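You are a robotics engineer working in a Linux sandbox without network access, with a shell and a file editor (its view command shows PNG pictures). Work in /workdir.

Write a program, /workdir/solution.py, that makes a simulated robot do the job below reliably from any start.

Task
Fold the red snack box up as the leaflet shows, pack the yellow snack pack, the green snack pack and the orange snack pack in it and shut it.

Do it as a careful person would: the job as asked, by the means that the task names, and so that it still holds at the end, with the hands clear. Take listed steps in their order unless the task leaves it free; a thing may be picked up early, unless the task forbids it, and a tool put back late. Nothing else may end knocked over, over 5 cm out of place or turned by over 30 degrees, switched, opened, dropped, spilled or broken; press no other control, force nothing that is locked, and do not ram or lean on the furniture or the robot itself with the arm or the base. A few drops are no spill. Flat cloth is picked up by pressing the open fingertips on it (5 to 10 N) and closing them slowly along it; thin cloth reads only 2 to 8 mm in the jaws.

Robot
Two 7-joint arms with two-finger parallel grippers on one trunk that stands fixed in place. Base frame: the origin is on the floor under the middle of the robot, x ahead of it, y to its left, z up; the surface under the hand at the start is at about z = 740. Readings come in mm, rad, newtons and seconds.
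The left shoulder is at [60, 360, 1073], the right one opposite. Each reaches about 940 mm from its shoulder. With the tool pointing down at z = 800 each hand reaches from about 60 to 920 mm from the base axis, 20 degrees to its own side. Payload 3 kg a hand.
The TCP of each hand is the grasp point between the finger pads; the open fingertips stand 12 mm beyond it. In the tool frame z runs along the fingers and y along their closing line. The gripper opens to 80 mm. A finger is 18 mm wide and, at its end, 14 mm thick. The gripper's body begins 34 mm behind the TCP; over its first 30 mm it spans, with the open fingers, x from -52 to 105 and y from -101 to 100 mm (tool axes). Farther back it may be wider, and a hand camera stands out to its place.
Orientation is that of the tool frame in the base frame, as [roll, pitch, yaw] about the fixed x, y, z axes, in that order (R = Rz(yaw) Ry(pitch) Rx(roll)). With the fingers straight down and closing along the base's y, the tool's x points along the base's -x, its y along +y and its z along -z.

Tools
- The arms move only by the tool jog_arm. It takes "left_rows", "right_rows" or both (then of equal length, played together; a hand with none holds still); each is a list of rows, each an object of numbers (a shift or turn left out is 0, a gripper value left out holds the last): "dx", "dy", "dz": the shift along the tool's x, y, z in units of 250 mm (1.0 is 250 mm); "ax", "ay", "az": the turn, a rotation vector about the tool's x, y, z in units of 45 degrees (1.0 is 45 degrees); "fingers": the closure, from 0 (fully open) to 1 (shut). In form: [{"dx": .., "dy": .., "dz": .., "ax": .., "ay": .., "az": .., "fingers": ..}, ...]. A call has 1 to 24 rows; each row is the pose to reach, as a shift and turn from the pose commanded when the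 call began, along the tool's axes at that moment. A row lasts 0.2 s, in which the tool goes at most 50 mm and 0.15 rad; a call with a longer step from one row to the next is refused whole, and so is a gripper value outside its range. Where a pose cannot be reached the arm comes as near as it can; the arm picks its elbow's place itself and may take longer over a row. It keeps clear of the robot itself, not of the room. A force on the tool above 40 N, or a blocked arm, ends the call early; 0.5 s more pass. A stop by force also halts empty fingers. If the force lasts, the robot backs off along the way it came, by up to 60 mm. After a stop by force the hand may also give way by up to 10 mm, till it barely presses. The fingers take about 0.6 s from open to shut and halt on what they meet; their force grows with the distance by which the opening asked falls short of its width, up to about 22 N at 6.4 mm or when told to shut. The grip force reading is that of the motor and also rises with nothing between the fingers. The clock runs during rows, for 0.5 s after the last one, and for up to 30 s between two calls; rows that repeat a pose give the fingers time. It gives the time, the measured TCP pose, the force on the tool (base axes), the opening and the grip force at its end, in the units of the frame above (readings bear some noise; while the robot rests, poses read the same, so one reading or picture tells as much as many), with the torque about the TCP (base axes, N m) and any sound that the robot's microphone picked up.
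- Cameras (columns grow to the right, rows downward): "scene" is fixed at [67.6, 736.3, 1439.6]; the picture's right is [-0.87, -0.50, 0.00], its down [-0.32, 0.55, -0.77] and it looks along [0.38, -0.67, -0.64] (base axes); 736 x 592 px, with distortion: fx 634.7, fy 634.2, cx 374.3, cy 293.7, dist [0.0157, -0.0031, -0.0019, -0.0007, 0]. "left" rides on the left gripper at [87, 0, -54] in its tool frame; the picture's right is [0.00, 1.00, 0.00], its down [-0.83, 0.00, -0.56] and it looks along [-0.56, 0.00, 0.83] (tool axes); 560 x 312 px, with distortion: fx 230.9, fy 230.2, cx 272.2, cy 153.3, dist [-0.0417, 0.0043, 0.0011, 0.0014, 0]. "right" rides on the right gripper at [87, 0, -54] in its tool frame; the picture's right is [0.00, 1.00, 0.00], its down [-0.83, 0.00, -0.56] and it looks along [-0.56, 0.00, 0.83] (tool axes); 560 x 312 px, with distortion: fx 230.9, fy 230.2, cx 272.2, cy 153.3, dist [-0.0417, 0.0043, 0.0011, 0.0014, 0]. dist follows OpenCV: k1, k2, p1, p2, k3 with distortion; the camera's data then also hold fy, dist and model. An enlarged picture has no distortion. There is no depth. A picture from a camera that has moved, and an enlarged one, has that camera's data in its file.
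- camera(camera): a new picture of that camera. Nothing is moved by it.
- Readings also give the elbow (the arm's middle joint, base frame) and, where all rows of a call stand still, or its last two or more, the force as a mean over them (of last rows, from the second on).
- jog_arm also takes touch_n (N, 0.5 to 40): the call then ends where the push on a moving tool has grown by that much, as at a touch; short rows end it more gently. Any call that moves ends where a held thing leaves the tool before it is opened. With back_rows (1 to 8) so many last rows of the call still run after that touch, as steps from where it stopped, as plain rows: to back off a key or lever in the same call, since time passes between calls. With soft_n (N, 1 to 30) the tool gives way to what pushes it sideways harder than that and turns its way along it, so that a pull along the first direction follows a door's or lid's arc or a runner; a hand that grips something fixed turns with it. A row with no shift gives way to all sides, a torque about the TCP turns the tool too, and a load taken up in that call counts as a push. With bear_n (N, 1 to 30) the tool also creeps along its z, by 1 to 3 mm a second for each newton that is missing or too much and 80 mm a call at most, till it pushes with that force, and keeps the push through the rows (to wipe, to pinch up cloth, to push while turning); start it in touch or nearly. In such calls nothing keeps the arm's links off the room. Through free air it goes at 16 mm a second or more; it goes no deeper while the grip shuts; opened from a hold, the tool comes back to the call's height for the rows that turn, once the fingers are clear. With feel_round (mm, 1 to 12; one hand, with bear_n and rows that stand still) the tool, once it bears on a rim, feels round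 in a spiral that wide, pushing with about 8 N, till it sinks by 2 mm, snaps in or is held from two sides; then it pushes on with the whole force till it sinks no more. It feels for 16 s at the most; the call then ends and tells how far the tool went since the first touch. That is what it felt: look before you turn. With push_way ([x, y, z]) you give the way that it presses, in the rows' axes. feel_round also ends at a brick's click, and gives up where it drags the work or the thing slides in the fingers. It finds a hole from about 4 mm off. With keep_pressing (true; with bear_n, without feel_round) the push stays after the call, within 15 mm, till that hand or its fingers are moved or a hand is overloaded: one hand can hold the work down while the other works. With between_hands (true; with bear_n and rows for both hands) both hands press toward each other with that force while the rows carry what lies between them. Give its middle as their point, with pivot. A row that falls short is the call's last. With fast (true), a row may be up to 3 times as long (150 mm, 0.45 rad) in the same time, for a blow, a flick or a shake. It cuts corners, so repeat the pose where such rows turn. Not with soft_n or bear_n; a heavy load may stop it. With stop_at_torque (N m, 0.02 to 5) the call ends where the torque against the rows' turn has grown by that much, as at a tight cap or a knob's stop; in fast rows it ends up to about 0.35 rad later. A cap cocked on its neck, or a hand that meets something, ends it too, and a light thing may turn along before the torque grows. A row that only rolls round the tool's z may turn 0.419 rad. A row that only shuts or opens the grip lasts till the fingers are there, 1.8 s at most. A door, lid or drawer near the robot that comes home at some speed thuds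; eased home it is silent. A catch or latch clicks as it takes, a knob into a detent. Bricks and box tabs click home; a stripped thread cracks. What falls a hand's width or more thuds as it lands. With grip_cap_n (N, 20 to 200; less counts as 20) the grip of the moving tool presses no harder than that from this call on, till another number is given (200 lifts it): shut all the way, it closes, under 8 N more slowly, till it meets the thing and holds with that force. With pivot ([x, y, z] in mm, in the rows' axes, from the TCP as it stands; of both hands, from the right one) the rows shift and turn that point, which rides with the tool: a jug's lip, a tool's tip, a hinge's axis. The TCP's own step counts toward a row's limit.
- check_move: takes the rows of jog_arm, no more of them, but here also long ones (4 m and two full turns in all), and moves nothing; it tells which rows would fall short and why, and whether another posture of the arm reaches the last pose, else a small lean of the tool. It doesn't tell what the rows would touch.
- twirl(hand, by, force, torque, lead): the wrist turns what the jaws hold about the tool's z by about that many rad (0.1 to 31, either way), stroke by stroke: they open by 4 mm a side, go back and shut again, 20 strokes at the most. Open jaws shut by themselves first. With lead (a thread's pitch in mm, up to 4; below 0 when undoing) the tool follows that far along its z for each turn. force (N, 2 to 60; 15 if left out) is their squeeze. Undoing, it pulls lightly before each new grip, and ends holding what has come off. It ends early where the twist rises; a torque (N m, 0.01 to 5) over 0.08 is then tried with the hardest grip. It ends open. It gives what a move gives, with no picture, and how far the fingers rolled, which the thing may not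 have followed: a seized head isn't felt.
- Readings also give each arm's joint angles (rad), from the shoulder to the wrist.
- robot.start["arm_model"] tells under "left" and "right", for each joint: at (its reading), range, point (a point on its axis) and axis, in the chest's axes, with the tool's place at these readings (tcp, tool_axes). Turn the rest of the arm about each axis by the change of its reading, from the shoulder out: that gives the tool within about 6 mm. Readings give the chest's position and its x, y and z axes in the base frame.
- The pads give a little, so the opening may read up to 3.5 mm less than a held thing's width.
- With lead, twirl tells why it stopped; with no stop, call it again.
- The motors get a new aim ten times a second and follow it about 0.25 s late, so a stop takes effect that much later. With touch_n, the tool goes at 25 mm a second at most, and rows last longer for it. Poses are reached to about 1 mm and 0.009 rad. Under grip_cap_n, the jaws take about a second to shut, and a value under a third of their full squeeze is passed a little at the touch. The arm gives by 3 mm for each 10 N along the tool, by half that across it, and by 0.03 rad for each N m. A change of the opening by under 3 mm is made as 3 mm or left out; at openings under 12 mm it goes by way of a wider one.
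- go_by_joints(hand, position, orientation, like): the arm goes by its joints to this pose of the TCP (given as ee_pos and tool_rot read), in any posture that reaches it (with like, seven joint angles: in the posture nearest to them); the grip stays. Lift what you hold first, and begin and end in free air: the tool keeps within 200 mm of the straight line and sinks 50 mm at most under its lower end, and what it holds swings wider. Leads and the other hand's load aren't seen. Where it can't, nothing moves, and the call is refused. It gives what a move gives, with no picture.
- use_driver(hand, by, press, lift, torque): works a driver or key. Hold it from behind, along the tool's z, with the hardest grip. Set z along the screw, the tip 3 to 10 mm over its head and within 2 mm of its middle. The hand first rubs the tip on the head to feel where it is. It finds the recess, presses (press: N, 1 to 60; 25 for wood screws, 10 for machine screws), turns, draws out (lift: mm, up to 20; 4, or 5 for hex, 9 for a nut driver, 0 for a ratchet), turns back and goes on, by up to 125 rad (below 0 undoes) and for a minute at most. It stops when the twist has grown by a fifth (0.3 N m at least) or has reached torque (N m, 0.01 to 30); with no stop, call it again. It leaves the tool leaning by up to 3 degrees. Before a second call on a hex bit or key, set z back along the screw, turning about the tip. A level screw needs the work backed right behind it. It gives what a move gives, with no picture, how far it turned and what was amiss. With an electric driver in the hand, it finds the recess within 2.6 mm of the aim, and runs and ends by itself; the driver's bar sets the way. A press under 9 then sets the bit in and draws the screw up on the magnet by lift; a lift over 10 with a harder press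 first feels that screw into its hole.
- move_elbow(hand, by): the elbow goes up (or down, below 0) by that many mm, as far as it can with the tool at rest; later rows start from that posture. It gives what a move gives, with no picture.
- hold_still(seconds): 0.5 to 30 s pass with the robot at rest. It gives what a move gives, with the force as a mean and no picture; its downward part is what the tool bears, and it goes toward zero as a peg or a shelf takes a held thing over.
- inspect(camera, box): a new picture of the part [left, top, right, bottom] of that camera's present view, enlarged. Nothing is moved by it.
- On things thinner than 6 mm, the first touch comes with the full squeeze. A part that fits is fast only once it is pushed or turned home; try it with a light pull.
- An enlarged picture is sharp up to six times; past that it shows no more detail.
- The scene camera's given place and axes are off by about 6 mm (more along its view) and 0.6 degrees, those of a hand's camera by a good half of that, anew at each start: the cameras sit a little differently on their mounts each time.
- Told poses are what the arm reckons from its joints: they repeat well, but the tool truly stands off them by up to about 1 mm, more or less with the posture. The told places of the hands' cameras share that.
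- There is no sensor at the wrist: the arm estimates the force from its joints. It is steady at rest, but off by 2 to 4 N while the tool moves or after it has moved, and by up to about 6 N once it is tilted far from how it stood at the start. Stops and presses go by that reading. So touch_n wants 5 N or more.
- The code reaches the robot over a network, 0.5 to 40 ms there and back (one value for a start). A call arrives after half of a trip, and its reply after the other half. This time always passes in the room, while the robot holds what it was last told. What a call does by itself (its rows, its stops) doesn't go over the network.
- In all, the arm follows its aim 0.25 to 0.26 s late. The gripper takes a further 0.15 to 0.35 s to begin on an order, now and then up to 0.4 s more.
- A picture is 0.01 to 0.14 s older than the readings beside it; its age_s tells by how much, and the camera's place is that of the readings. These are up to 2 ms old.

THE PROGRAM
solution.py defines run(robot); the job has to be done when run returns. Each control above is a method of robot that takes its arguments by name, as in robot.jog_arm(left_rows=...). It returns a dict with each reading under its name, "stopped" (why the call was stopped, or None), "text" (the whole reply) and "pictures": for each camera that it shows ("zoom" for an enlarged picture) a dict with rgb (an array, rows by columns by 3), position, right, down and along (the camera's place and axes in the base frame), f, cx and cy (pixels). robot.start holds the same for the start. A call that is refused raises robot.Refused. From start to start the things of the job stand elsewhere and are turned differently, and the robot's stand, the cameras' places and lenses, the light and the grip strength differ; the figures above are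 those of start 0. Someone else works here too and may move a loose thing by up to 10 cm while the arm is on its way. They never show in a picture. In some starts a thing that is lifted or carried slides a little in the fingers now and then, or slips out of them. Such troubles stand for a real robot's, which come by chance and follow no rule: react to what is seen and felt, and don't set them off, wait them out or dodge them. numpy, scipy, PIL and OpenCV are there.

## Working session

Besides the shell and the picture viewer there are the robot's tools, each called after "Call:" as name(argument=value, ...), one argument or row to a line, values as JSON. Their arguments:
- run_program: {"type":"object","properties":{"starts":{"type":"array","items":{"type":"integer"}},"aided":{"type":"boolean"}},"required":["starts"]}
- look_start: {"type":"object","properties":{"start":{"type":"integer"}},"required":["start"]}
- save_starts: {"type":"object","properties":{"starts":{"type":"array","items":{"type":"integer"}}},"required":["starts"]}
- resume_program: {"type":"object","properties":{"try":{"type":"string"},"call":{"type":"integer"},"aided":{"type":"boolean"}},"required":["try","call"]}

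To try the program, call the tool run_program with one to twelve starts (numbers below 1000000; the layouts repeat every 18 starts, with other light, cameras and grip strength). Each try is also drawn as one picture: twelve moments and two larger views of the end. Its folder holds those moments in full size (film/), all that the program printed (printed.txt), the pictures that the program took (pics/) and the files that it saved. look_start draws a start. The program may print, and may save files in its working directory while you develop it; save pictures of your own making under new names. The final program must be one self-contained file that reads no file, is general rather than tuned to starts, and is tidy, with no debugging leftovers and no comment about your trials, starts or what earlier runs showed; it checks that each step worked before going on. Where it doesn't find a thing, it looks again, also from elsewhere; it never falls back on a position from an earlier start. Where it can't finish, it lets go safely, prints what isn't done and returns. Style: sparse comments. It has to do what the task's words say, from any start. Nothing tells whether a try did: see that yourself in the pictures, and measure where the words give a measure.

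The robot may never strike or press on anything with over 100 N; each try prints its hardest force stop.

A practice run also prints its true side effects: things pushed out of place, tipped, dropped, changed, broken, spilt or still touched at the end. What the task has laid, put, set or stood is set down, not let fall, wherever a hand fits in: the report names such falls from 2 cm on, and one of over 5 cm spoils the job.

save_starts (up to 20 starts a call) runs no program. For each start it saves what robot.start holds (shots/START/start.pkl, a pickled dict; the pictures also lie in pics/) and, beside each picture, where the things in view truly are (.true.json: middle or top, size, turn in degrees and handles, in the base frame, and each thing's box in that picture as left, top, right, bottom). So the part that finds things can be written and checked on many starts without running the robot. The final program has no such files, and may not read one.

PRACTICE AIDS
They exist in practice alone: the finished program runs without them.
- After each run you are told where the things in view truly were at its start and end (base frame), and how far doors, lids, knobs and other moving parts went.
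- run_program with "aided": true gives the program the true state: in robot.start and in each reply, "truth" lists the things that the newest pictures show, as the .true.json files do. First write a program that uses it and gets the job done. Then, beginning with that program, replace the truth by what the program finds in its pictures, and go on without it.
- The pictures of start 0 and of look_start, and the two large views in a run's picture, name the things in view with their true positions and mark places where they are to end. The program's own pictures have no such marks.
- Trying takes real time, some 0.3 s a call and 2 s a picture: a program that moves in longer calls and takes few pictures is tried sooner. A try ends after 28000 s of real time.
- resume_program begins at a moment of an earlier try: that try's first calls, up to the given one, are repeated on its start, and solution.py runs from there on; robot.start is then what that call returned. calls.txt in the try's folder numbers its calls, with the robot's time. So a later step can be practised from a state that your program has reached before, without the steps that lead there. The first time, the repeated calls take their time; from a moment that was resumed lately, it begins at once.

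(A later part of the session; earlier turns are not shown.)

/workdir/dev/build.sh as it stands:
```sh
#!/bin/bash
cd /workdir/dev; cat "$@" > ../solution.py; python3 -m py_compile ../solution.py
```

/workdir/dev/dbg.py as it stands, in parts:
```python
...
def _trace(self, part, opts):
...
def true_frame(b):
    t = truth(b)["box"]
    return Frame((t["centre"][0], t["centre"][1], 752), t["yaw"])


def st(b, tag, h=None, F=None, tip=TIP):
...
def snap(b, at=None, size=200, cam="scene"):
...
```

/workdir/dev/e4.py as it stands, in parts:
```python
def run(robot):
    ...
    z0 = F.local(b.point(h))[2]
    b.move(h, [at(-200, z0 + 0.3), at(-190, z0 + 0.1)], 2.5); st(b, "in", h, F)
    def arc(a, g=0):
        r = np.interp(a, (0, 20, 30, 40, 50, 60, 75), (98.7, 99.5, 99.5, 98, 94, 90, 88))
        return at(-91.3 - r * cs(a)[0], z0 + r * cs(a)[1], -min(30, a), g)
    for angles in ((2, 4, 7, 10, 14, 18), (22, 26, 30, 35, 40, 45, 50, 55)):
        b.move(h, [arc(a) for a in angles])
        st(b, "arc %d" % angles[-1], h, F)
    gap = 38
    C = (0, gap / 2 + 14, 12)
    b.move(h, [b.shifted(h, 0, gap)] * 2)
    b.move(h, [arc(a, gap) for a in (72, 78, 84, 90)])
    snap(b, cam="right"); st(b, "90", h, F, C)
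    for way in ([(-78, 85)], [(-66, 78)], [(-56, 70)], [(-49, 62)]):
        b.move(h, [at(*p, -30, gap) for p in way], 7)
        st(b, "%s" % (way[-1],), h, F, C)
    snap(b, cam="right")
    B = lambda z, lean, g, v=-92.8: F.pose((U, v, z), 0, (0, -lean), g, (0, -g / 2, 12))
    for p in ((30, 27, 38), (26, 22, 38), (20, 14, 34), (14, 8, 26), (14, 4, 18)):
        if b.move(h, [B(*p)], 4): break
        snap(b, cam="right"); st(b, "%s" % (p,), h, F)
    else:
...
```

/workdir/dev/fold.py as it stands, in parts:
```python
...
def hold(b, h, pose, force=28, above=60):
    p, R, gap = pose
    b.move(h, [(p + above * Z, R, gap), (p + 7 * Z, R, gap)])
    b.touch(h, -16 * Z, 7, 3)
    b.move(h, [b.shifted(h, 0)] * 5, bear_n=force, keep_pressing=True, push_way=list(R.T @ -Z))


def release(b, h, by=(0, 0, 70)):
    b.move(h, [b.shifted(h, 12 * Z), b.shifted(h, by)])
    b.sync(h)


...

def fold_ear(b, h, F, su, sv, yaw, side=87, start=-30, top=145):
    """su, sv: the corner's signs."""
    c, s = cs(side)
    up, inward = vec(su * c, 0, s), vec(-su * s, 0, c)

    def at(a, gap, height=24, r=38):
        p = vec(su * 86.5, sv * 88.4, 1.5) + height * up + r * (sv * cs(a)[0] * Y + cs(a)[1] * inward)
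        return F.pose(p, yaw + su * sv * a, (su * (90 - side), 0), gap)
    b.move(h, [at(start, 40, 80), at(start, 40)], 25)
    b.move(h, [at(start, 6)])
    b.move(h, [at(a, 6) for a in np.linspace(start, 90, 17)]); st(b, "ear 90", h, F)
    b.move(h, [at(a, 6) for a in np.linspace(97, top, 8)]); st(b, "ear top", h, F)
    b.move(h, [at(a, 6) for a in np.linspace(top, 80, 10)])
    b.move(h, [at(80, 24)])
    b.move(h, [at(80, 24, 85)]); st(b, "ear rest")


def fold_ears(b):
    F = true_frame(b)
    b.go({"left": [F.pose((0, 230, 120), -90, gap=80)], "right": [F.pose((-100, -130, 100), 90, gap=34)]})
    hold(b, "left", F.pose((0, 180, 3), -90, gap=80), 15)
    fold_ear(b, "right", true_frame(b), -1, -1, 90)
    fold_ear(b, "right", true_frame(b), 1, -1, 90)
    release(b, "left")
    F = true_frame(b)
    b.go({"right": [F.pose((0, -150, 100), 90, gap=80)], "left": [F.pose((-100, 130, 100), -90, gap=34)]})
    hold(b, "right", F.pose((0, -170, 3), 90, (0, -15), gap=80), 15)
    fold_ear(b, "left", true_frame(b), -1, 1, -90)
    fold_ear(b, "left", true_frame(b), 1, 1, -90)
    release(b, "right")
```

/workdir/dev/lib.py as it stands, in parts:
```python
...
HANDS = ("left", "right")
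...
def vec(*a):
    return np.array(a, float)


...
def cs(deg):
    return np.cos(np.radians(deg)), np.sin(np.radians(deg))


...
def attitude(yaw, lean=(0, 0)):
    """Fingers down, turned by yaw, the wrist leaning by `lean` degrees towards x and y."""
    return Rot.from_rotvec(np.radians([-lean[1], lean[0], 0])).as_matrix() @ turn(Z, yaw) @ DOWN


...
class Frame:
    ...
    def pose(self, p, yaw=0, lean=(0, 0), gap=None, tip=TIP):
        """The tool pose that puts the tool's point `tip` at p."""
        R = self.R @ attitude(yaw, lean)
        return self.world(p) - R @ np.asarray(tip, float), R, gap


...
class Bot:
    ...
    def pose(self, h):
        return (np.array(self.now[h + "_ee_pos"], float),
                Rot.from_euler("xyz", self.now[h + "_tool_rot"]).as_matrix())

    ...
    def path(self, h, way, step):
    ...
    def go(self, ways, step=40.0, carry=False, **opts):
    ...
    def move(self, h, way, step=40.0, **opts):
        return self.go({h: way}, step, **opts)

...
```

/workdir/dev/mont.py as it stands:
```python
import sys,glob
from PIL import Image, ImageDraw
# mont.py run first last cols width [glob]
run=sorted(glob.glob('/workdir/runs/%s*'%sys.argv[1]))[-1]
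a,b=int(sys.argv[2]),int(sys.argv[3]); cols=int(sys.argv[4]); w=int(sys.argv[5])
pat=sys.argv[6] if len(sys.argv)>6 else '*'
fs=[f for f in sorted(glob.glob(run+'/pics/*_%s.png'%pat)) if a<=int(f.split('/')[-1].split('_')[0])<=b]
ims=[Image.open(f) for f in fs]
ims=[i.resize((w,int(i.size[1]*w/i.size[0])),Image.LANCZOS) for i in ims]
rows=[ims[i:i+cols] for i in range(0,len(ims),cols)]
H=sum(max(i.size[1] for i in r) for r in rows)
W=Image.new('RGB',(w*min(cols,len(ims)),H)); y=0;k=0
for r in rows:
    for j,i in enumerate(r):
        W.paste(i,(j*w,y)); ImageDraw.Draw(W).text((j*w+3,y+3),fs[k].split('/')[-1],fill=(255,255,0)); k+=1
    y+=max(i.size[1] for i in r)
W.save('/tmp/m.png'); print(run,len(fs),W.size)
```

View /workdir/start0/pics/000_scene.png

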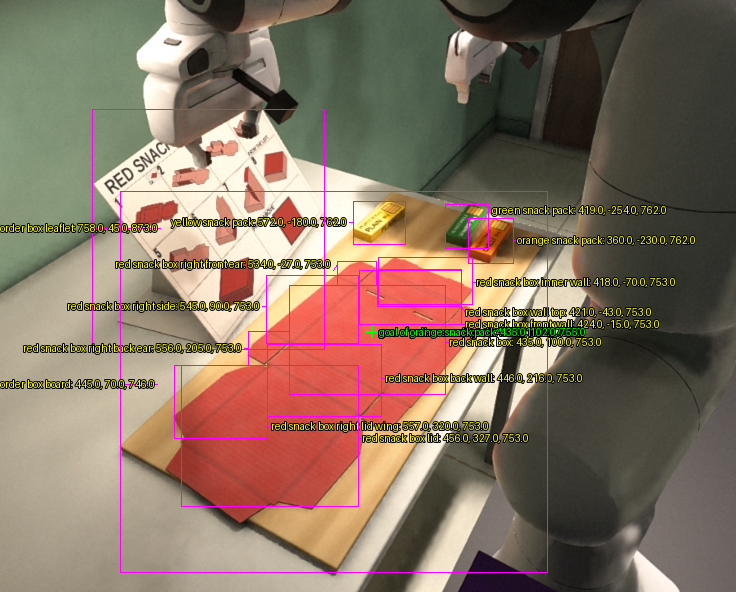

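```bash
cd /workdir; cat runs/025_start4/printed.txt | cut -c1-200; cat dev/e6.py; cat runs/028_start4/printed.txt | cut -c1-200; sed -n 30,45p runs/025_start4/calls.txt | cut -c1-150
```

```text
   elbow t=16 left swing 23 at [ 321.  332. 1267.]
in z0=-3.5 hold[-3.3  2.2 20. ] t=25 [-46.2   9.5  -2.8] F[-4.4 -0.6  1.3] box 460,81,753 y-2 t0 
up hold[ 0.8  0.3 21.5] t=27 [-26.8   9.5  33.1] F[-7.4  0.3 -2.4] box 463,81,753 y-2 t0 nS=46
115 hold[ 0.9 -0.1 21.4] t=30 [14.4  9.4 39. ] F[-6.9 -0.3 -0.6] box 463,81,753 y-2 t0 nS=106
   ! t=32.7 right off by [-2.1  1.7 12. ] F [-9.5 -7.9 24.8]
top T[-0.16, -0.53, -0.14] t=33 [37.  10.6 21.9] F[-9.5 -7.9 24.8] box 463,81,753 y-2 t0 nS=149 nFE=-32 nBE=-32
held t=36 [39.3 10.5 18. ] F[-4.3 -3.6 17. ] box 463,81,753 y-2 t0 nS=156 nFE=-64 nBE=-58
rest t=39 box 463,81,753 y-2 t0 nS=89 nFE=-33 nBE=-30
in z0=0.5 hold[-4.5 -7.5 23. ] t=53 [-47.6   8.7   1.8] F[ 6.9 -2.1 -2.5] box 462,82,753 y-2 t0 nS=89 fS=3 nFE=-33 nBE=-30
up hold[-4.4 -6.  22.8] t=56 [-28.8   8.   37.3] F[ 8.1 -0.1  2.7] box 462,83,753 y-2 t0 nS=89 fS=51 nFE=-33 nBE=-30
115 hold[-4.3 -5.9 22.9] t=59 [14.8  8.3 38.5] F[ 3.5 -0.6  1.8] box 462,83,753 y-2 t0 nS=89 fS=113 nFE=-33 nBE=-30
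   ! t=61.6 left off by [ 5.3 -0.3 13. ] F [ 0.8  3.5 28.5]
top T[-0.09, 0.04, -0.09] t=62 [33.8  9.2 22.7] F[ 0.8  3.5 28.5] box 462,83,753 y-2 t0 nS=89 fS=150 nFE=-33 fFE=-34 nBE=-30 fBE=-34
held t=65 [36.   8.9 18.7] F[-0.8  2.3 21.6] box 462,83,753 y-2 t0 nS=89 fS=156 nFE=-33 fFE=-57 nBE=-30 fBE=-64
rest t=68 box 462,83,753 y-2 t0 nS=89 fS=89 nFE=-33 fFE=-29 nBE=-30 fBE=-33
   elbow t=73 left swing -1 at [ 131.  346. 1391.]
ear 90 t=84 [-49.4 -88.   27.4] F[-0.5 -1.3 -1. ] box 462,83,754 y-2 t0 nS=87 nFE=89 fBE=-33
   elbow t=86 right swing 21 at [ 266. -270. 1310.]
ear top t=86 [-65.9 -56.5  26.8] F[ 1.  -1.1  0.5] box 462,83,753 y-2 t0 nS=82 nFE=142 nBE=-30 fBE=-33
ear rest t=91 box 462,83,753 y-2 t0 nS=81 nFE=73 nBE=-30 fBE=-33
   elbow t=98 right swing -5 at [ 235. -201. 1299.]
ear 90 t=98 [ 50.3 -88.4  27.7] F[-0.2 -1.3  0.4] box 463,82,754 y-2 t0 fS=87 nFE=73 fFE=88
ear top t=100 [ 66.5 -57.2  26.7] F[-1.  -2.3 -0.4] box 463,82,753 y-2 t0 fS=82 fFE=141 nBE=-30 fBE=-33
ear rest t=105 box 463,82,753 y-2 t0 fS=82 nFE=73 fFE=72 nBE=-30 fBE=-33
   elbow t=121 left swing 26 at [ 251.  410. 1333.]
ear 90 t=121 [-49.9  88.8  27.2] F[-0.3  0.4 -0.1] box 463,83,754 y-2 t0 nS=87 nFE=73 fFE=72 nBE=87
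ear top t=124 [-66.3  57.8  26. ] F[ 0.4 -0.4 -1. ] box 463,83,754 y-2 t0 nS=82 fS=82 nFE=73 fFE=72 nBE=141
ear rest t=128 box 463,83,754 y-2 t0 nS=81 nFE=73 fFE=72 nBE=74
ear 90 t=136 [49.6 89.5 27.6] F[ 0.5  0.  -1.7] box 463,83,754 y-2 t0 fS=87 nFE=73 fFE=72 nBE=74 fBE=86
   elbow t=139 left swing 4 at [ 263.  290. 1319.]
ear top t=139 [65.1 58.1 26.1] F[-0.5 -1.4 -1.2] box 463,83,754 y-2 t0 nS=81 fS=83 nFE=73 fFE=72 nBE=74 fBE=141
ear rest t=143 box 463,83,754 y-2 t0 fS=82 nFE=73 fFE=72 nBE=74 fBE=74
end t=148 box 463,83,754 y-2 t0 nS=81 fS=82 nFE=73 fFE=72

def run(robot):
    b = Bot(robot)
    F = true_frame(b)
    b.go({"left": [F.pose((15, 130, 150), -180, gap=80)], "right": [F.pose((-40, -100, 100), 150, gap=30)]})
    hold(b, "left", F.pose((15, 128, 3), -180, gap=80), 15, above=80)
    h = "right"
    for su, top, wait in ((-1, 160, 0), (1, 160, 4)):
        sv = -1; yaw = 90; side = 88
        c, s = cs(side)
        up, inward = vec(su * c, 0, s), vec(-su * s, 0, c)
        def at(a, gap, height=24, r=54):
            p = vec(su * 86.5, sv * 88.4, 1.5) + height * up + r * (sv * cs(a)[0] * Y + cs(a)[1] * inward)
            return F.pose(p, yaw + su * sv * a, (su * (90 - side), 0), gap)
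        b.move(h, [at(73, 30, 80), at(73, 30)], 25)
        snap(b, cam="right"); st(b, "start")
        b.move(h, [at(73, 6)])
        b.move(h, [at(a, 6) for a in np.linspace(80, top, 14)]); st(b, "top", h, F)
        if wait: b.now.update(robot.hold_still(seconds=wait)); st(b, "held", h, F)
        b.move(h, [at(a, 6) for a in np.linspace(top, 100, 9)])
        b.move(h, [at(100, 40)] * 2); st(b, "free from 100")
        for a in (88, 75):
            b.move(h, [at(a, 40), at(a, 40)]); b.move(h, [at(a, 5)] * 2); st(b, "caged")
            b.move(h, [at(a, 40)] * 2); st(b, "free from %d" % a)
        b.move(h, [at(75, 40, 85)])
start t=160 box 463,83,753 y-2 t0 nS=81 fS=82 nFE=73 fFE=72 nBE=74 fBE=74
   elbow t=165 right swing 20 at [ 264. -258. 1307.]
top t=165 [-70.6 -39.6  26.5] F[-2.2 -2.8  1.1] box 462,83,754 y-2 t0 nS=78 fS=82 nFE=154 fFE=72 nBE=74 fBE=74
   ! t=166.1 (left tool)
free from 100 t=170 box 462,84,753 y-5 t0 nS=83 fS=82 nFE=83 fFE=71 nBE=74 fBE=74
caged t=172 box 462,84,753 y-5 t0 nS=83 fS=82 nFE=85 fFE=71 nBE=74 fBE=74
free from 88 t=174 box 462,84,753 y-5 t0 nS=83 fS=82 nFE=83 fFE=71 nBE=74 fBE=74
caged t=176 box 462,84,753 y-5 t0 nS=83 fS=82 nFE=74 fFE=71 nBE=74 fBE=74
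free from 75 t=178 box 461,84,753 y-5 t0 nS=83 fS=82 nFE=74 fFE=71 nBE=74 fBE=74
   elbow t=184 right swing -1 at [ 237. -220. 1309.]
start t=184 box 461,84,753 y-5 t0 fS=82 nFE=74 fFE=71 nBE=74 fBE=74
   ! t=188.0 stopped in row 14 (right hand): the force on the tool passed its limit at 53 N (the readings are from after the stop) (hand on the other arm); the commanded pose is now the measured one
top t=188 [ 53.9 -43.7  24.2] F[-0.2 -0.1  0.7] box 466,90,754 y-5 t0 fS=83 nFE=74 fFE=137 nBE=74 fBE=74
held t=192 [ 53.7 -45.3  25.1] F[-3.  -0.4  0.2] box 467,89,754 y-5 t0 fS=83 nFE=74 fFE=136 nBE=74 fBE=74
free from 100 t=197 box 472,87,753 y-4 t0 fS=83 nFE=74 fFE=78 nBE=74 fBE=74
caged t=199 box 472,87,753 y-4 t0 fS=83 nFE=74 fFE=82 nBE=74 fBE=74
free from 88 t=201 box 472,87,753 y-4 t0 fS=83 nFE=74 fFE=78 nBE=74 fBE=74
caged t=203 box 472,87,753 y-4 t0 fS=83 nFE=74 fFE=74 nBE=74 fBE=74
free from 75 t=204 box 472,87,753 y-4 t0 fS=83 nFE=74 fFE=74 nBE=74 fBE=74
30 61.6 s jog_arm
31 65.2 s hold_still
32 68.3 s jog_arm
33 69.4 s jog_arm
34 72.6 s jog_arm
35 73.9 s jog_arm
36 75.4 s jog_arm
37 77.0 s jog_arm
38 79.1 s jog_arm
39 80.2 s jog_arm
40 84.1 s jog_arm
41 86.2 s jog_arm
42 88.8 s jog_arm
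43 89.7 s jog_arm
44 90.7 s jog_arm
45 93.2 s jog_arm
```

```bash
cd /workdir; ls runs | head -20; ls runs/001*/pics runs/002*/pics | head -60
```

```text
002_start4
003_start4
004_start4
005_start4
006_start4
007_start4
008_start4
009_start4
010_start4
011_start4
012_start4
013_start4
014_start0
014_start2
014_start5
015_start4
016_start4
017_start4
018_start4
019_start4
runs/002_start4/pics:
000_left.json
000_left.png
000_right.json
000_right.png
000_scene.json
000_scene.png
001_zoom.json
001_zoom.png
002_zoom.json
002_zoom.png
003_zoom.json
003_zoom.png
004_zoom.json
004_zoom.png
005_zoom.json
005_zoom.png
006_zoom.json
006_zoom.png
007_zoom.json
007_zoom.pngls: cannot access 'runs/001*/pics': No such file or directory
```

```bash
cd /workdir; python3 dev/mont.py 002 1 7 3 600 zoom
```

```text
/workdir/runs/002_start4 7 (1800, 1440)
```

View /tmp/m.png

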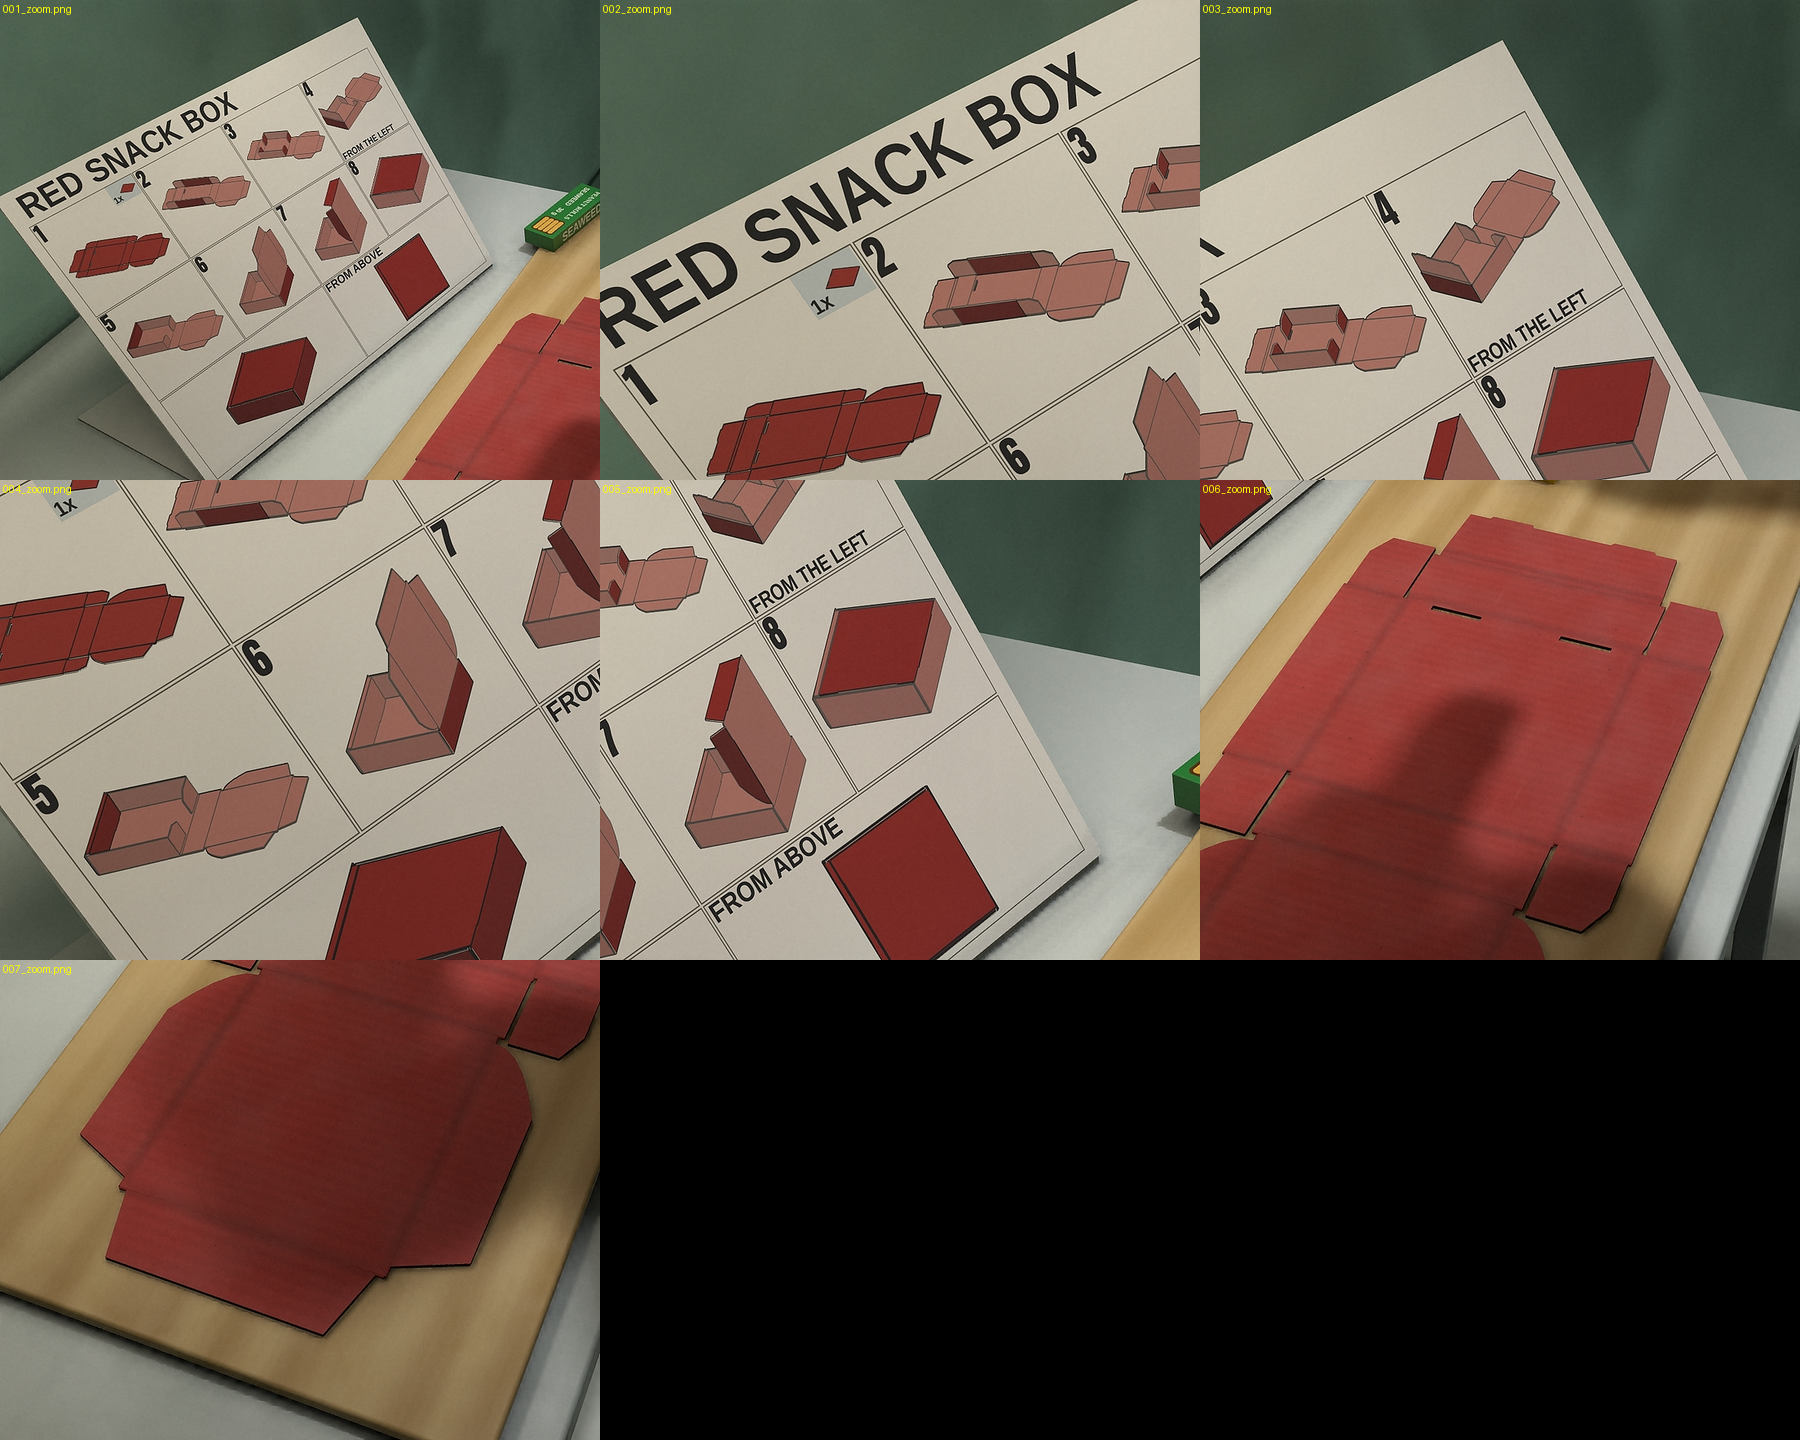

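```bash
cd /workdir/dev; cat >> dbg.py <<'E'


from scipy.spatial import cKDTree


def _box(x, y, z, s=7):
    g = [np.linspace(a, c, max(2, int((c - a) / s) + 1)) for a, c in (x, y, z)]
    P = np.stack(np.meshgrid(*g, indexing="ij"), -1)
    m = np.ones(P.shape[:3], bool); m[1:-1, 1:-1, 1:-1] = False
    return P[m]


_a = np.radians(np.arange(0, 360, 10))
_BODY = np.vstack([_box((-30, 30), (-101, 101), (-100, -34)), _box((-52, -30), (-25, 25), (-100, -34)), _box((30, 115), (-22, 22), (-90, -45))] +
                  [np.c_[55 * np.cos(_a), 55 * np.sin(_a), np.full(36, z)] for z in range(-270, -100, 10)])


def hand_points(p, R, gap):
    f = [_box((-9, 9), sorted((s * gap / 2, s * (gap / 2 + w))), z, 5) for s in (-1, 1) for w, z in ((14, (-8, 12)), (25, (-34, -20)))]
    return p + np.vstack([_BODY] + f) @ R.T


def _clear(self, part):
    worst = (1e9, 0)
    n = len(next(iter(part.values())))
    for k in sorted(set(range(0, n, 3)) | {n - 1}):
        P = []
        for h in HANDS:
            p, R, g = part[h][k] if h in part else (*self.pose(h), None)
            P.append((p, R, self.now[h + "_opening"] if g is None else g))
        if np.linalg.norm(P[0][0] - P[1][0]) > 400: continue
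        d = cKDTree(hand_points(*P[0])).query(hand_points(*P[1]), distance_upper_bound=40)[0].min()
        worst = min(worst, (d, k))
    if worst[0] < 15: print("   HANDS %.0f mm apart, row %d, t=%.1f" % (*worst, self.now["t"]))


def _trace2(self, part, opts):
    _trace(self, part, opts); _clear(self, part)
Bot.trace = _trace2
E
python3 - <<'E'
import re
s=open('/workdir/dev/fold.py').read()
a=s.index('def fold_ear(')
s=s[:a]+'''def fold_ear(b, h, F, su, sv, yaw, side=88, start=-30, top=160):
    """su, sv: the corner's signs."""
    c, s = cs(side)
    up, inward = vec(su * c, 0, s), vec(-su * s, 0, c)

    def at(a, gap, height=24):
        r = np.interp(a, (60, 120), (40, 52 if sv < 0 else 49))
        p = vec(su * 86.5, sv * 88.4, 1.5) + height * up + r * (sv * cs(a)[0] * Y + cs(a)[1] * inward)
        return F.pose(p, yaw + su * sv * a, (su * (90 - side), 0), gap)
    b.move(h, [at(start, 40, 80), at(start, 40)], 25)
    b.move(h, [at(start, 6)])
    b.move(h, [at(a, 6) for a in np.linspace(start, top, 27)]); st(b, "ear top", h, F)
    b.now.update(b.robot.hold_still(seconds=4)); st(b, "held", h, F)
    b.move(h, [at(a, 6) for a in np.linspace(top, 100, 10)])
    b.move(h, [at(100, 36)])
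    b.move(h, [at(100, 36, 85)]); st(b, "ear rest")


def nudge(b, h, F, su, v, yaw):
    at = lambda u, z: F.pose((su * u, v, z), yaw, (su * 15, 0), 0, (0, 14 * su * np.sign(-yaw) * -1, 10))
    b.move(h, [at(106, 90), at(106, 38), at(86, 38)], 15); st(b, "nudge", h, F)
    b.move(h, [at(106, 38), at(106, 90)], 25); st(b, "nudged")


def fold_ears(b):
    F = true_frame(b)
    b.go({"left": [F.pose((0, 230, 120), -90, gap=80)], "right": [F.pose((-100, -130, 100), 90, gap=34)]})
    hold(b, "left", F.pose((0, 200, 3), -90, (0, 15), gap=80), 20)
    fold_ear(b, "right", true_frame(b), -1, -1, 90)
    fold_ear(b, "right", true_frame(b), 1, -1, 90)
    release(b, "left")
    F = true_frame(b)
    b.go({"right": [F.pose((0, -150, 100), 90, gap=80)], "left": [F.pose((-100, 130, 100), -90, gap=34)]})
    hold(b, "right", F.pose((0, -170, 3), 90, (0, -15), gap=80), 20)
    fold_ear(b, "left", true_frame(b), -1, 1, -90)
    fold_ear(b, "left", true_frame(b), 1, 1, -90)
    F = true_frame(b)
    for su in (-1, 1):
        at = lambda u, z: F.pose((su * u, 10, z), -90, (su * 15, 0), 0, (0, -14 * su, 10))
        b.move("left", [at(106, 90), at(106, 38), at(86, 38)], 15); st(b, "nudge", "left", F)
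        b.move("left", [at(106, 38), at(106, 90)], 25); st(b, "nudged")
    release(b, "right")
'''
s=s.replace(s[s.index('def nudge('):s.index('def fold_ears(')],'')
open('/workdir/dev/fold.py','w').write(s)
E
python3 - <<'E'
import sys; sys.path.insert(0,'/workdir/dev')
exec(open('/workdir/dev/lib.py').read())
print(attitude(-90)); print(attitude(90))
E
cat > e7.py <<'E'

def run(robot):
    b = Bot(robot)
    G = true_frame(b)
    fold_ears(b)
    b.go({"right": [G.pose((0, -300, 150), 0)], "left": [G.pose((-100, 400, 250), 0)]})
    snap(b, G.o, 200); st(b, "end")
E
./build.sh lib.py dbg.py fold.py e7.py
```

```text
[[-0.  1.  0.]
 [ 1.  0.  0.]
 [ 0.  0. -1.]]
[[-0. -1.  0.]
 [-1.  0.  0.]
 [ 0.  0. -1.]]
```

Call:
resume_program(
  try="025_start4",
  call=33,
  aided=true,
)

```text
start 4: the program ran to its end; ended at 185 s after 52 calls; force stops 0; side effects: none; picture: runs/029_start4/film.png
truly, at the start (base frame, mm): red snack box middle [495.0, 63.0, 753.0], turned 0.0 degrees; yellow snack pack middle [547.0, -252.0, 762.0], turned 86.0 degrees; red snack box inside top [495.0, 65.0, 755.0], turned 0.0 degrees; green snack pack middle [651.0, -264.0, 762.0], turned 78.0 degrees; orange snack pack middle [365.0, -304.0, 762.0], turned 155.0 degrees; red snack box left side middle [384.0, 63.0, 753.0], turned to 0.0 degrees (shut 90.0, open 0.0); order box board middle [495.0, 70.0, 746.0], turned -90.0 degrees; red snack box left back ear middle [384.0, 179.0, 753.0], turned to 0.0 degrees (shut 90.0, open 0.0); red snack box left front ear middle [384.0, -54.0, 753.0], turned to -0.0 degrees (shut 90.0, open 0.0); red snack box inner wall middle [495.0, -108.0, 753.0], turned to 0.0 degrees (shut 90.0, open 0.0); red snack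 box back wall middle [495.0, 180.0, 753.0], turned to -0.0 degrees (shut 90.0, open 0.0); red snack box front wall middle [495.0, -53.0, 753.0], turned to -0.0 degrees (shut 90.0, open 0.0); red snack box wall top middle [495.0, -81.0, 753.0], turned to -0.0 degrees (shut 90.0, open 0.0); red snack box right side middle [606.0, 64.0, 753.0], turned to 0.0 degrees (shut 90.0, open 0.0); red snack box left lid wing middle [394.0, 294.0, 753.0], turned to 0.0 degrees (shut 90.0, open 0.0); red snack box right back ear middle [606.0, 179.0, 753.0], turned to 0.0 degrees (shut 90.0, open 0.0)
truly, at the end (base frame, mm): red snack box middle [464.0, 83.0, 754.0], turned -2.0 degrees; yellow snack pack middle [547.0, -252.0, 762.0], turned 86.0 degrees; red snack box inside top [464.0, 85.0, 755.0], turned -2.0 degrees; green snack pack middle [651.0, -264.0, 762.0], turned 78.0 degrees; orange snack pack middle [365.0, -304.0, 762.0], turned 155.0 degrees; red snack box inner wall middle [459.0, -88.0, 753.0], turned to 0.1 degrees (shut 90.0, open 0.0); red snack box wall top middle [459.0, -61.0, 754.0], turned to 0.0 degrees (shut 90.0, open 0.0); red snack box front wall middle [460.0, -33.0, 754.0], turned to -0.1 degrees (shut 90.0, open 0.0); red snack box left front ear middle [404.0, -3.0, 778.0], turned to 90.0 degrees (shut 90.0, open 0.0); red snack box right front ear middle [518.0, -7.0, 778.0], turned to 89.4 degrees (shut 90.0, open 0.0); red snack box lid flap middle [473.0, 417.0, 754.0], turned to 0.0 degrees (shut 90.0, open 0.0); red snack box left lid wing middle [369.0, 317.0, 754.0], turned to 0.1 degrees (shut 90.0, open 0.0); red snack box lid middle [470.0, 311.0, 753.0], turned to 0.0 degrees (shut 90.0, open 0.0); order box board middle [495.0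, 70.0, 746.0], turned -90.0 degrees; red snack box left side middle [377.0, 86.0, 778.0], turned to 89.7 degrees (shut 90.0, open 0.0); red snack box right side middle [550.0, 81.0, 778.0], turned to 89.9 degrees (shut 90.0, open 0.0)
truly, parts that move: red snack box left side turns from 90 (shut) to 0 (open) degrees: 0 at the start, 0 to 156.5 on the way, 89.7 at the end; red snack box left back ear turns from 90 (shut) to 0 (open) degrees: 0 at the start, -58.5 to 153.5 on the way, 89.1 at the end; red snack box left front ear turns from 90 (shut) to 0 (open) degrees: -0 at the start, -64.3 to 154.4 on the way, 90 at the end; red snack box inner wall turns from 90 (shut) to 0 (open) degrees: 0 at the start, 0 to 0.6 on the way, 0.1 at the end; red snack box back wall turns from 90 (shut) to 0 (open) degrees: -0 at the start, -2.4 to 0.1 on the way, -0 at the end; red snack box front wall turns from 90 (shut) to 0 (open) degrees: -0 at the start, -0.8 to 0.5 on the way, -0.1 at the end; red snack box wall top turns from 90 (shut) to 0 (open) degrees: -0 at the start, -0.1 to 0.2 on the way, 0 at the end; red snack box right side turns from 90 (shut) to 0 (open) degrees: 0 at the start, 0 to 156.3 on the way, 89.9 at the end
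   elbow t=86 right swing 21 at [ 271. -266. 1304.]
ear top t=88 [-69.  -40.1  26. ] F[ 1.6 -0.1  2.1] box 462,83,754 y-2 t1 nS=76 nFE=152 fBE=-33 BW=-2 LID=2
held t=92 [-69.  -39.8  25.1] F[ 1.1  2.3 -0.4] box 462,83,754 y-2 t0 nS=78 nFE=154 fBE=-33 BW=-2
   ! t=93.5 (left tool)
ear rest t=97 box 462,83,754 y-2 t0 nS=81 nFE=90 nBE=-30 fBE=-33
   elbow t=107 right swing -10 at [ 220. -167. 1282.]
ear top t=108 [ 68.8 -39.3  27.1] F[-3.6 -3.2  3.9] box 462,83,754 y-2 t0 fS=80 nFE=90 fFE=154
held t=113 [ 69.1 -39.2  27.1] F[-2.1 -2.3  2.3] box 463,83,754 y-2 t0 fS=80 nFE=90 fFE=154
ear rest t=117 box 463,83,754 y-2 t0 fS=83 nFE=90 fFE=90
   elbow t=135 left swing 35 at [ 274.  432. 1309.]
ear top t=136 [-69.6  42.1  27.6] F[1.7 2.3 1. ] box 463,83,753 y-2 t0 nS=79 fS=83 nFE=90 fFE=89 nBE=153 fBE=-33
held t=141 [-70.   42.   27.7] F[2.4 2.  2. ] box 463,83,753 y-2 t0 nS=79 fS=83 nFE=90 fFE=89 nBE=154 fBE=-33
   ! t=142.1 (left tool)
ear rest t=146 box 463,83,753 y-2 t0 nS=82 fS=83 nFE=90 fFE=89 nBE=89 fBE=-33
   elbow t=156 left swing 7 at [ 262.  298. 1322.]
ear top t=157 [70.1 42.7 26.4] F[-3.5 -0.3 -0.4] box 464,83,753 y-2 t0 nS=82 fS=74 nFE=90 fFE=89 nBE=89 fBE=151
held t=162 [70.2 41.6 26. ] F[-2.7 -2.9 -1.5] box 464,83,754 y-2 t0 nS=82 fS=76 nFE=90 fFE=89 nBE=89 fBE=153
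   ! t=163.8 (left tool)
ear rest t=168 box 464,83,754 y-2 t0 nS=82 fS=79 nFE=90 fFE=89 nBE=89 fBE=89
nudge t=172 [-99.7  10.6  32.4] F[-4.7 -1.  -1.7] box 464,83,754 y-2 t0 nS=92 fS=79 nFE=90 fFE=89 nBE=89 fBE=89
nudged t=174 box 464,83,754 y-2 t0 nS=90 fS=79 nFE=90 fFE=89 nBE=89 fBE=89
nudge t=179 [99.2 10.3 32.4] F[ 3.1 -0.9 -3.5] box 464,84,754 y-2 t0 nS=90 fS=92 nFE=90 fFE=89 nBE=89 fBE=89
nudged t=180 box 464,84,754 y-2 t0 nS=90 fS=90 nFE=90 fFE=89 nBE=89 fBE=89
end t=185 box 464,83,754 y-2 t0 nS=90 fS=90 nFE=90 fFE=89
```

```bash
cd /workdir/dev; tail -2 ../runs/029_start4/calls.txt; ./build.sh lib.py dbg.py fold.py e4.py
```

```text
84 184.6 s camera
85 184.6 s inspect
```

Call:
resume_program(
  try="029_start4",
  call=85,
  aided=true,
)

```text
start 4: the program ran to its end; ended at 212 s after 21 calls; force stops 2, the hardest at 49 N; side effects: order is still touched; order roll is still touched; order inner is still touched; order lid is still touched; picture: runs/030_start4/film.png
truly, at the start (base frame, mm): red snack box middle [495.0, 63.0, 753.0], turned 0.0 degrees; yellow snack pack middle [547.0, -252.0, 762.0], turned 86.0 degrees; red snack box inside top [495.0, 65.0, 755.0], turned 0.0 degrees; green snack pack middle [651.0, -264.0, 762.0], turned 78.0 degrees; orange snack pack middle [365.0, -304.0, 762.0], turned 155.0 degrees; red snack box left side middle [384.0, 63.0, 753.0], turned to 0.0 degrees (shut 90.0, open 0.0); order box board middle [495.0, 70.0, 746.0], turned -90.0 degrees; red snack box left back ear middle [384.0, 179.0, 753.0], turned to 0.0 degrees (shut 90.0, open 0.0); red snack box left front ear middle [384.0, -54.0, 753.0], turned to -0.0 degrees (shut 90.0, open 0.0); red snack box inner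 wall middle [495.0, -108.0, 753.0], turned to 0.0 degrees (shut 90.0, open 0.0); red snack box back wall middle [495.0, 180.0, 753.0], turned to -0.0 degrees (shut 90.0, open 0.0); red snack box front wall middle [495.0, -53.0, 753.0], turned to -0.0 degrees (shut 90.0, open 0.0); red snack box wall top middle [495.0, -81.0, 753.0], turned to -0.0 degrees (shut 90.0, open 0.0); red snack box right side middle [606.0, 64.0, 753.0], turned to 0.0 degrees (shut 90.0, open 0.0); red snack box left lid wing middle [394.0, 294.0, 753.0], turned to 0.0 degrees (shut 90.0, open 0.0); red snack box right back ear middle [606.0, 179.0, 753.0], turned to 0.0 degrees (shut 90.0, open 0.0)
truly, at the end (base frame, mm): red snack box middle [467.0, 90.0, 754.0], turned -2.0 degrees; yellow snack pack middle [547.0, -252.0, 762.0], turned 86.0 degrees; red snack box inside top [467.0, 92.0, 755.0], turned -2.0 degrees; green snack pack middle [651.0, -264.0, 762.0], turned 78.0 degrees; orange snack pack middle [365.0, -304.0, 762.0], turned 155.0 degrees; red snack box back wall middle [470.0, 206.0, 754.0], turned to -0.0 degrees (shut 90.0, open 0.0); red snack box inner wall middle [465.0, 14.0, 816.0], turned to 8.2 degrees (shut 90.0, open 0.0); red snack box wall top middle [464.0, -10.0, 803.0], turned to 69.3 degrees (shut 90.0, open 0.0); red snack box front wall middle [464.0, -7.0, 777.0], turned to 76.0 degrees (shut 90.0, open 0.0); red snack box right back ear middle [529.0, 177.0, 778.0], turned to 88.9 degrees (shut 90.0, open 0.0); red snack box left front ear middle [407.0, 4.0, 778.0], turned to 90.0 degrees (shut 90.0, open 0.0); red snack box left back ear middle [411.0, 180.0, 778.0], turned to 89.1 degrees (shut 90.0, open 0.0); red snack box right front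 ear middle [522.0, 0.0, 778.0], turned to 89.4 degrees (shut 90.0, open 0.0); red snack box lid middle [474.0, 317.0, 753.0], turned to 0.0 degrees (shut 90.0, open 0.0); order box board middle [495.0, 70.0, 746.0], turned -90.0 degrees; red snack box left side middle [380.0, 93.0, 778.0], turned to 89.6 degrees (shut 90.0, open 0.0)
truly, parts that move: red snack box left side turns from 90 (shut) to 0 (open) degrees: 0 at the start, 0 to 91.9 on the way, 89.6 at the end; red snack box left back ear turns from 90 (shut) to 0 (open) degrees: 0 at the start, -30 to 153.5 on the way, 89.1 at the end; red snack box left front ear turns from 90 (shut) to 0 (open) degrees: -0 at the start, -32.9 to 154.4 on the way, 90 at the end; red snack box inner wall turns from 90 (shut) to 0 (open) degrees: 0 at the start, 0 to 14 on the way, 8.2 at the end; red snack box back wall turns from 90 (shut) to 0 (open) degrees: -0 at the start, -2.4 to 0.1 on the way, -0 at the end; red snack box front wall turns from 90 (shut) to 0 (open) degrees: -0 at the start, -0.8 to 78.1 on the way, 76 at the end; red snack box wall top turns from 90 (shut) to 0 (open) degrees: -0 at the start, -0.1 to 71.2 on the way, 69.3 at the end; red snack box right side turns from 90 (shut) to 0 (open) degrees: 0 at the start, 0 to 91.9 on the way, 89.8 at the end
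in t=200 [ -11.5 -207.4    0.6] F[-2.2 -9.1  1.6] box 464,83,753 y-2 t0 nFE=90 fFE=89 nBE=89 fBE=89
arc 18 t=202 [ -11.9 -200.9   26.6] F[-3.5 -6.1 -0.6] box 464,84,753 y-2 t0 nFE=90 fFE=89 nBE=89 fBE=89 FW=9 WT=8 IW=7
   elbow t=204 right swing 27 at [ 270. -413. 1317.]
arc 55 t=204 [ -11.5 -156.7   69.2] F[-1.8 -4.9  1.2] box 464,84,753 y-2 t0 nFE=90 fFE=89 nBE=89 fBE=89 FW=26 WT=41 IW=14
90 t=206 [-11.5 -91.1  89.1] F[-3.8 -4.1  2.2] box 464,84,753 y-2 t0 nFE=90 fFE=89 nBE=89 fBE=89 FW=56 WT=55 IW=12
(-78, 85) t=207 [-11.6 -78.   85.8] F[-1.9 -3.3  1.9] box 464,84,753 y-2 t0 nFE=90 fFE=89 nBE=89 fBE=89 FW=62 WT=60 IW=12
(-66, 78) t=208 [-11.4 -66.   78.4] F[-1.1 -2.3  2.5] box 465,84,753 y-2 t0 nS=90 nFE=90 fFE=89 nBE=89 fBE=89 FW=67 WT=69 IW=11
(-56, 70) t=209 [-11.4 -57.9  76.9] F[-7.5 -6.8 21.6] box 465,84,753 y-2 t0 nS=90 nFE=90 fFE=89 nBE=89 fBE=89 FW=74 WT=71 IW=6
   ! t=210.1 stopped in row 2 (right hand): the force on the tool passed its limit at 48 N (the readings are from after the stop); the commanded pose is now the measured one
(-49, 62) t=210 [-10.2 -52.2  76.5] F[-2.  -0.8  1.2] box 466,88,753 y-2 t0 nS=90 nFE=90 fFE=89 nBE=89 fBE=89 FW=78 WT=66 IW=8
   ! t=211.6 stopped in row 5 (right hand): the force on the tool passed its limit at 49 N (the readings are from after the stop); the commanded pose is now the measured one
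```

```bash
cd /workdir; ls runs/030_start4/pics runs/030_start4/film; python3 dev/mont.py 030 1 200 2 700
```

```text
runs/030_start4/film:
00_68s.png
01_79s.png
02_86s.png
03_97s.png
04_113s.png
05_122s.png
06_136s.png
07_144s.png
08_165s.png
09_190s.png
10_195s.png
11_212s.png

runs/030_start4/pics:
114_zoom.json
114_zoom.png
121_scene.json
121_scene.png
122_zoom.json
122_zoom.png
131_right.json
131_right.png
136_right.json
136_right.png
/workdir/runs/030_start4 5 (1400, 1513)
```

View /workdir/runs/030_start4/film.png

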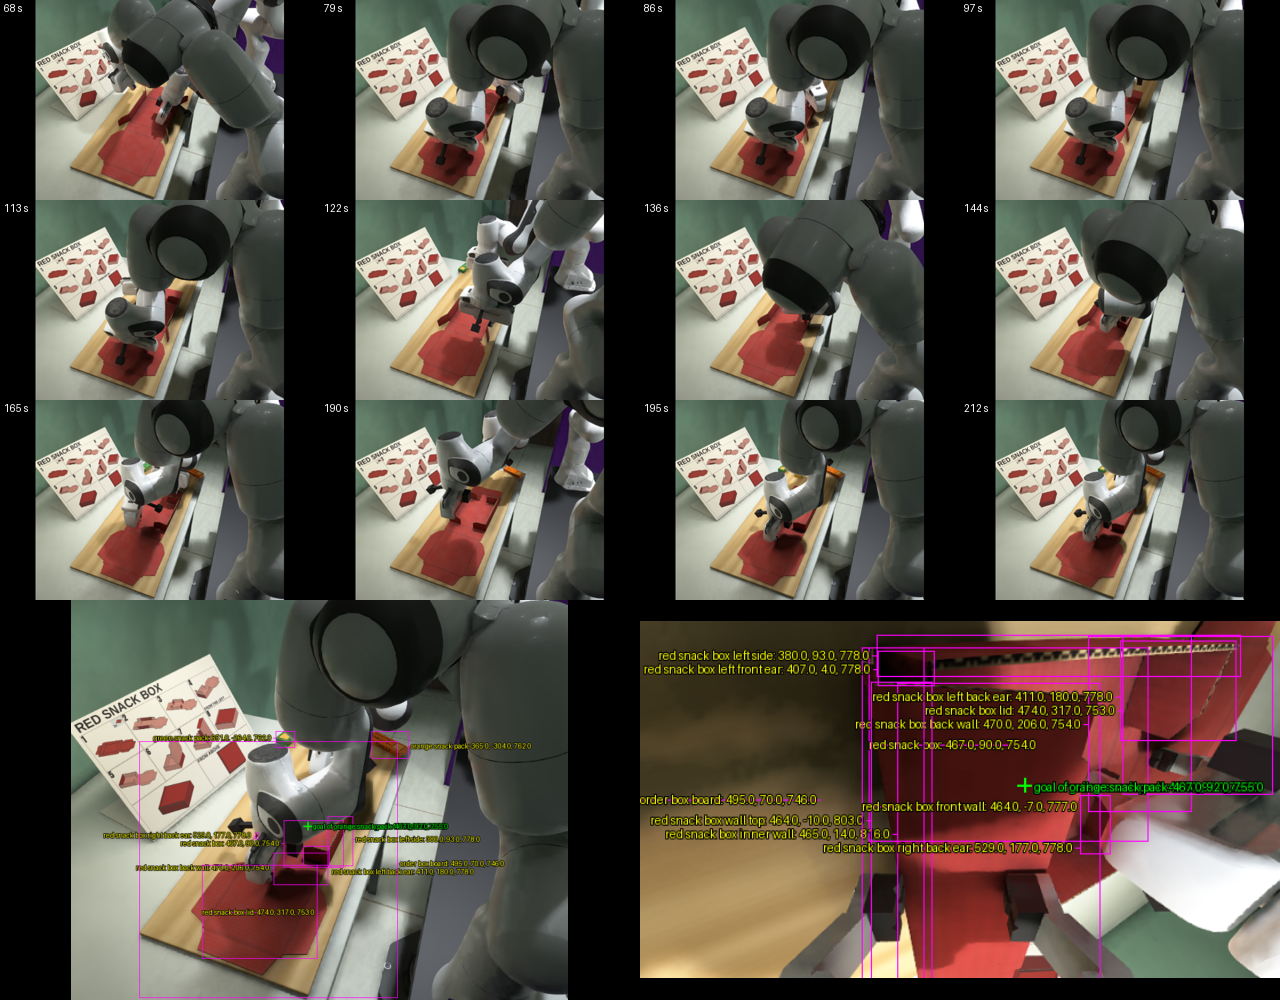

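```bash
cd /workdir/dev; python3 - <<'E'
s=open('e4.py').read()
s=s.replace("gap = 38\n","gap = 60\n")
a=s.index("    for way in ([(-78"); c=s.index('    snap(b, cam="right")\n    B =')
s=s[:a]+'''    for v, z, g in ((-78, 85, 60), (-66, 78, 60), (-60, 70, 50), (-55, 64, 43), (-49, 60, 38)):
        if b.move(h, [at(v, z, -30, g)], 7): return
        st(b, "%s" % ((v, z, g),), h, F, (0, g / 2 + 14, 12))
'''+s[c:]
s=s.replace('''        release(b, "left")''','''        release(b, "left"); st(b, "released")''')
open('e4.py','w').write(s)
E
./build.sh lib.py dbg.py fold.py e4.py
```

```text
(no output)
```

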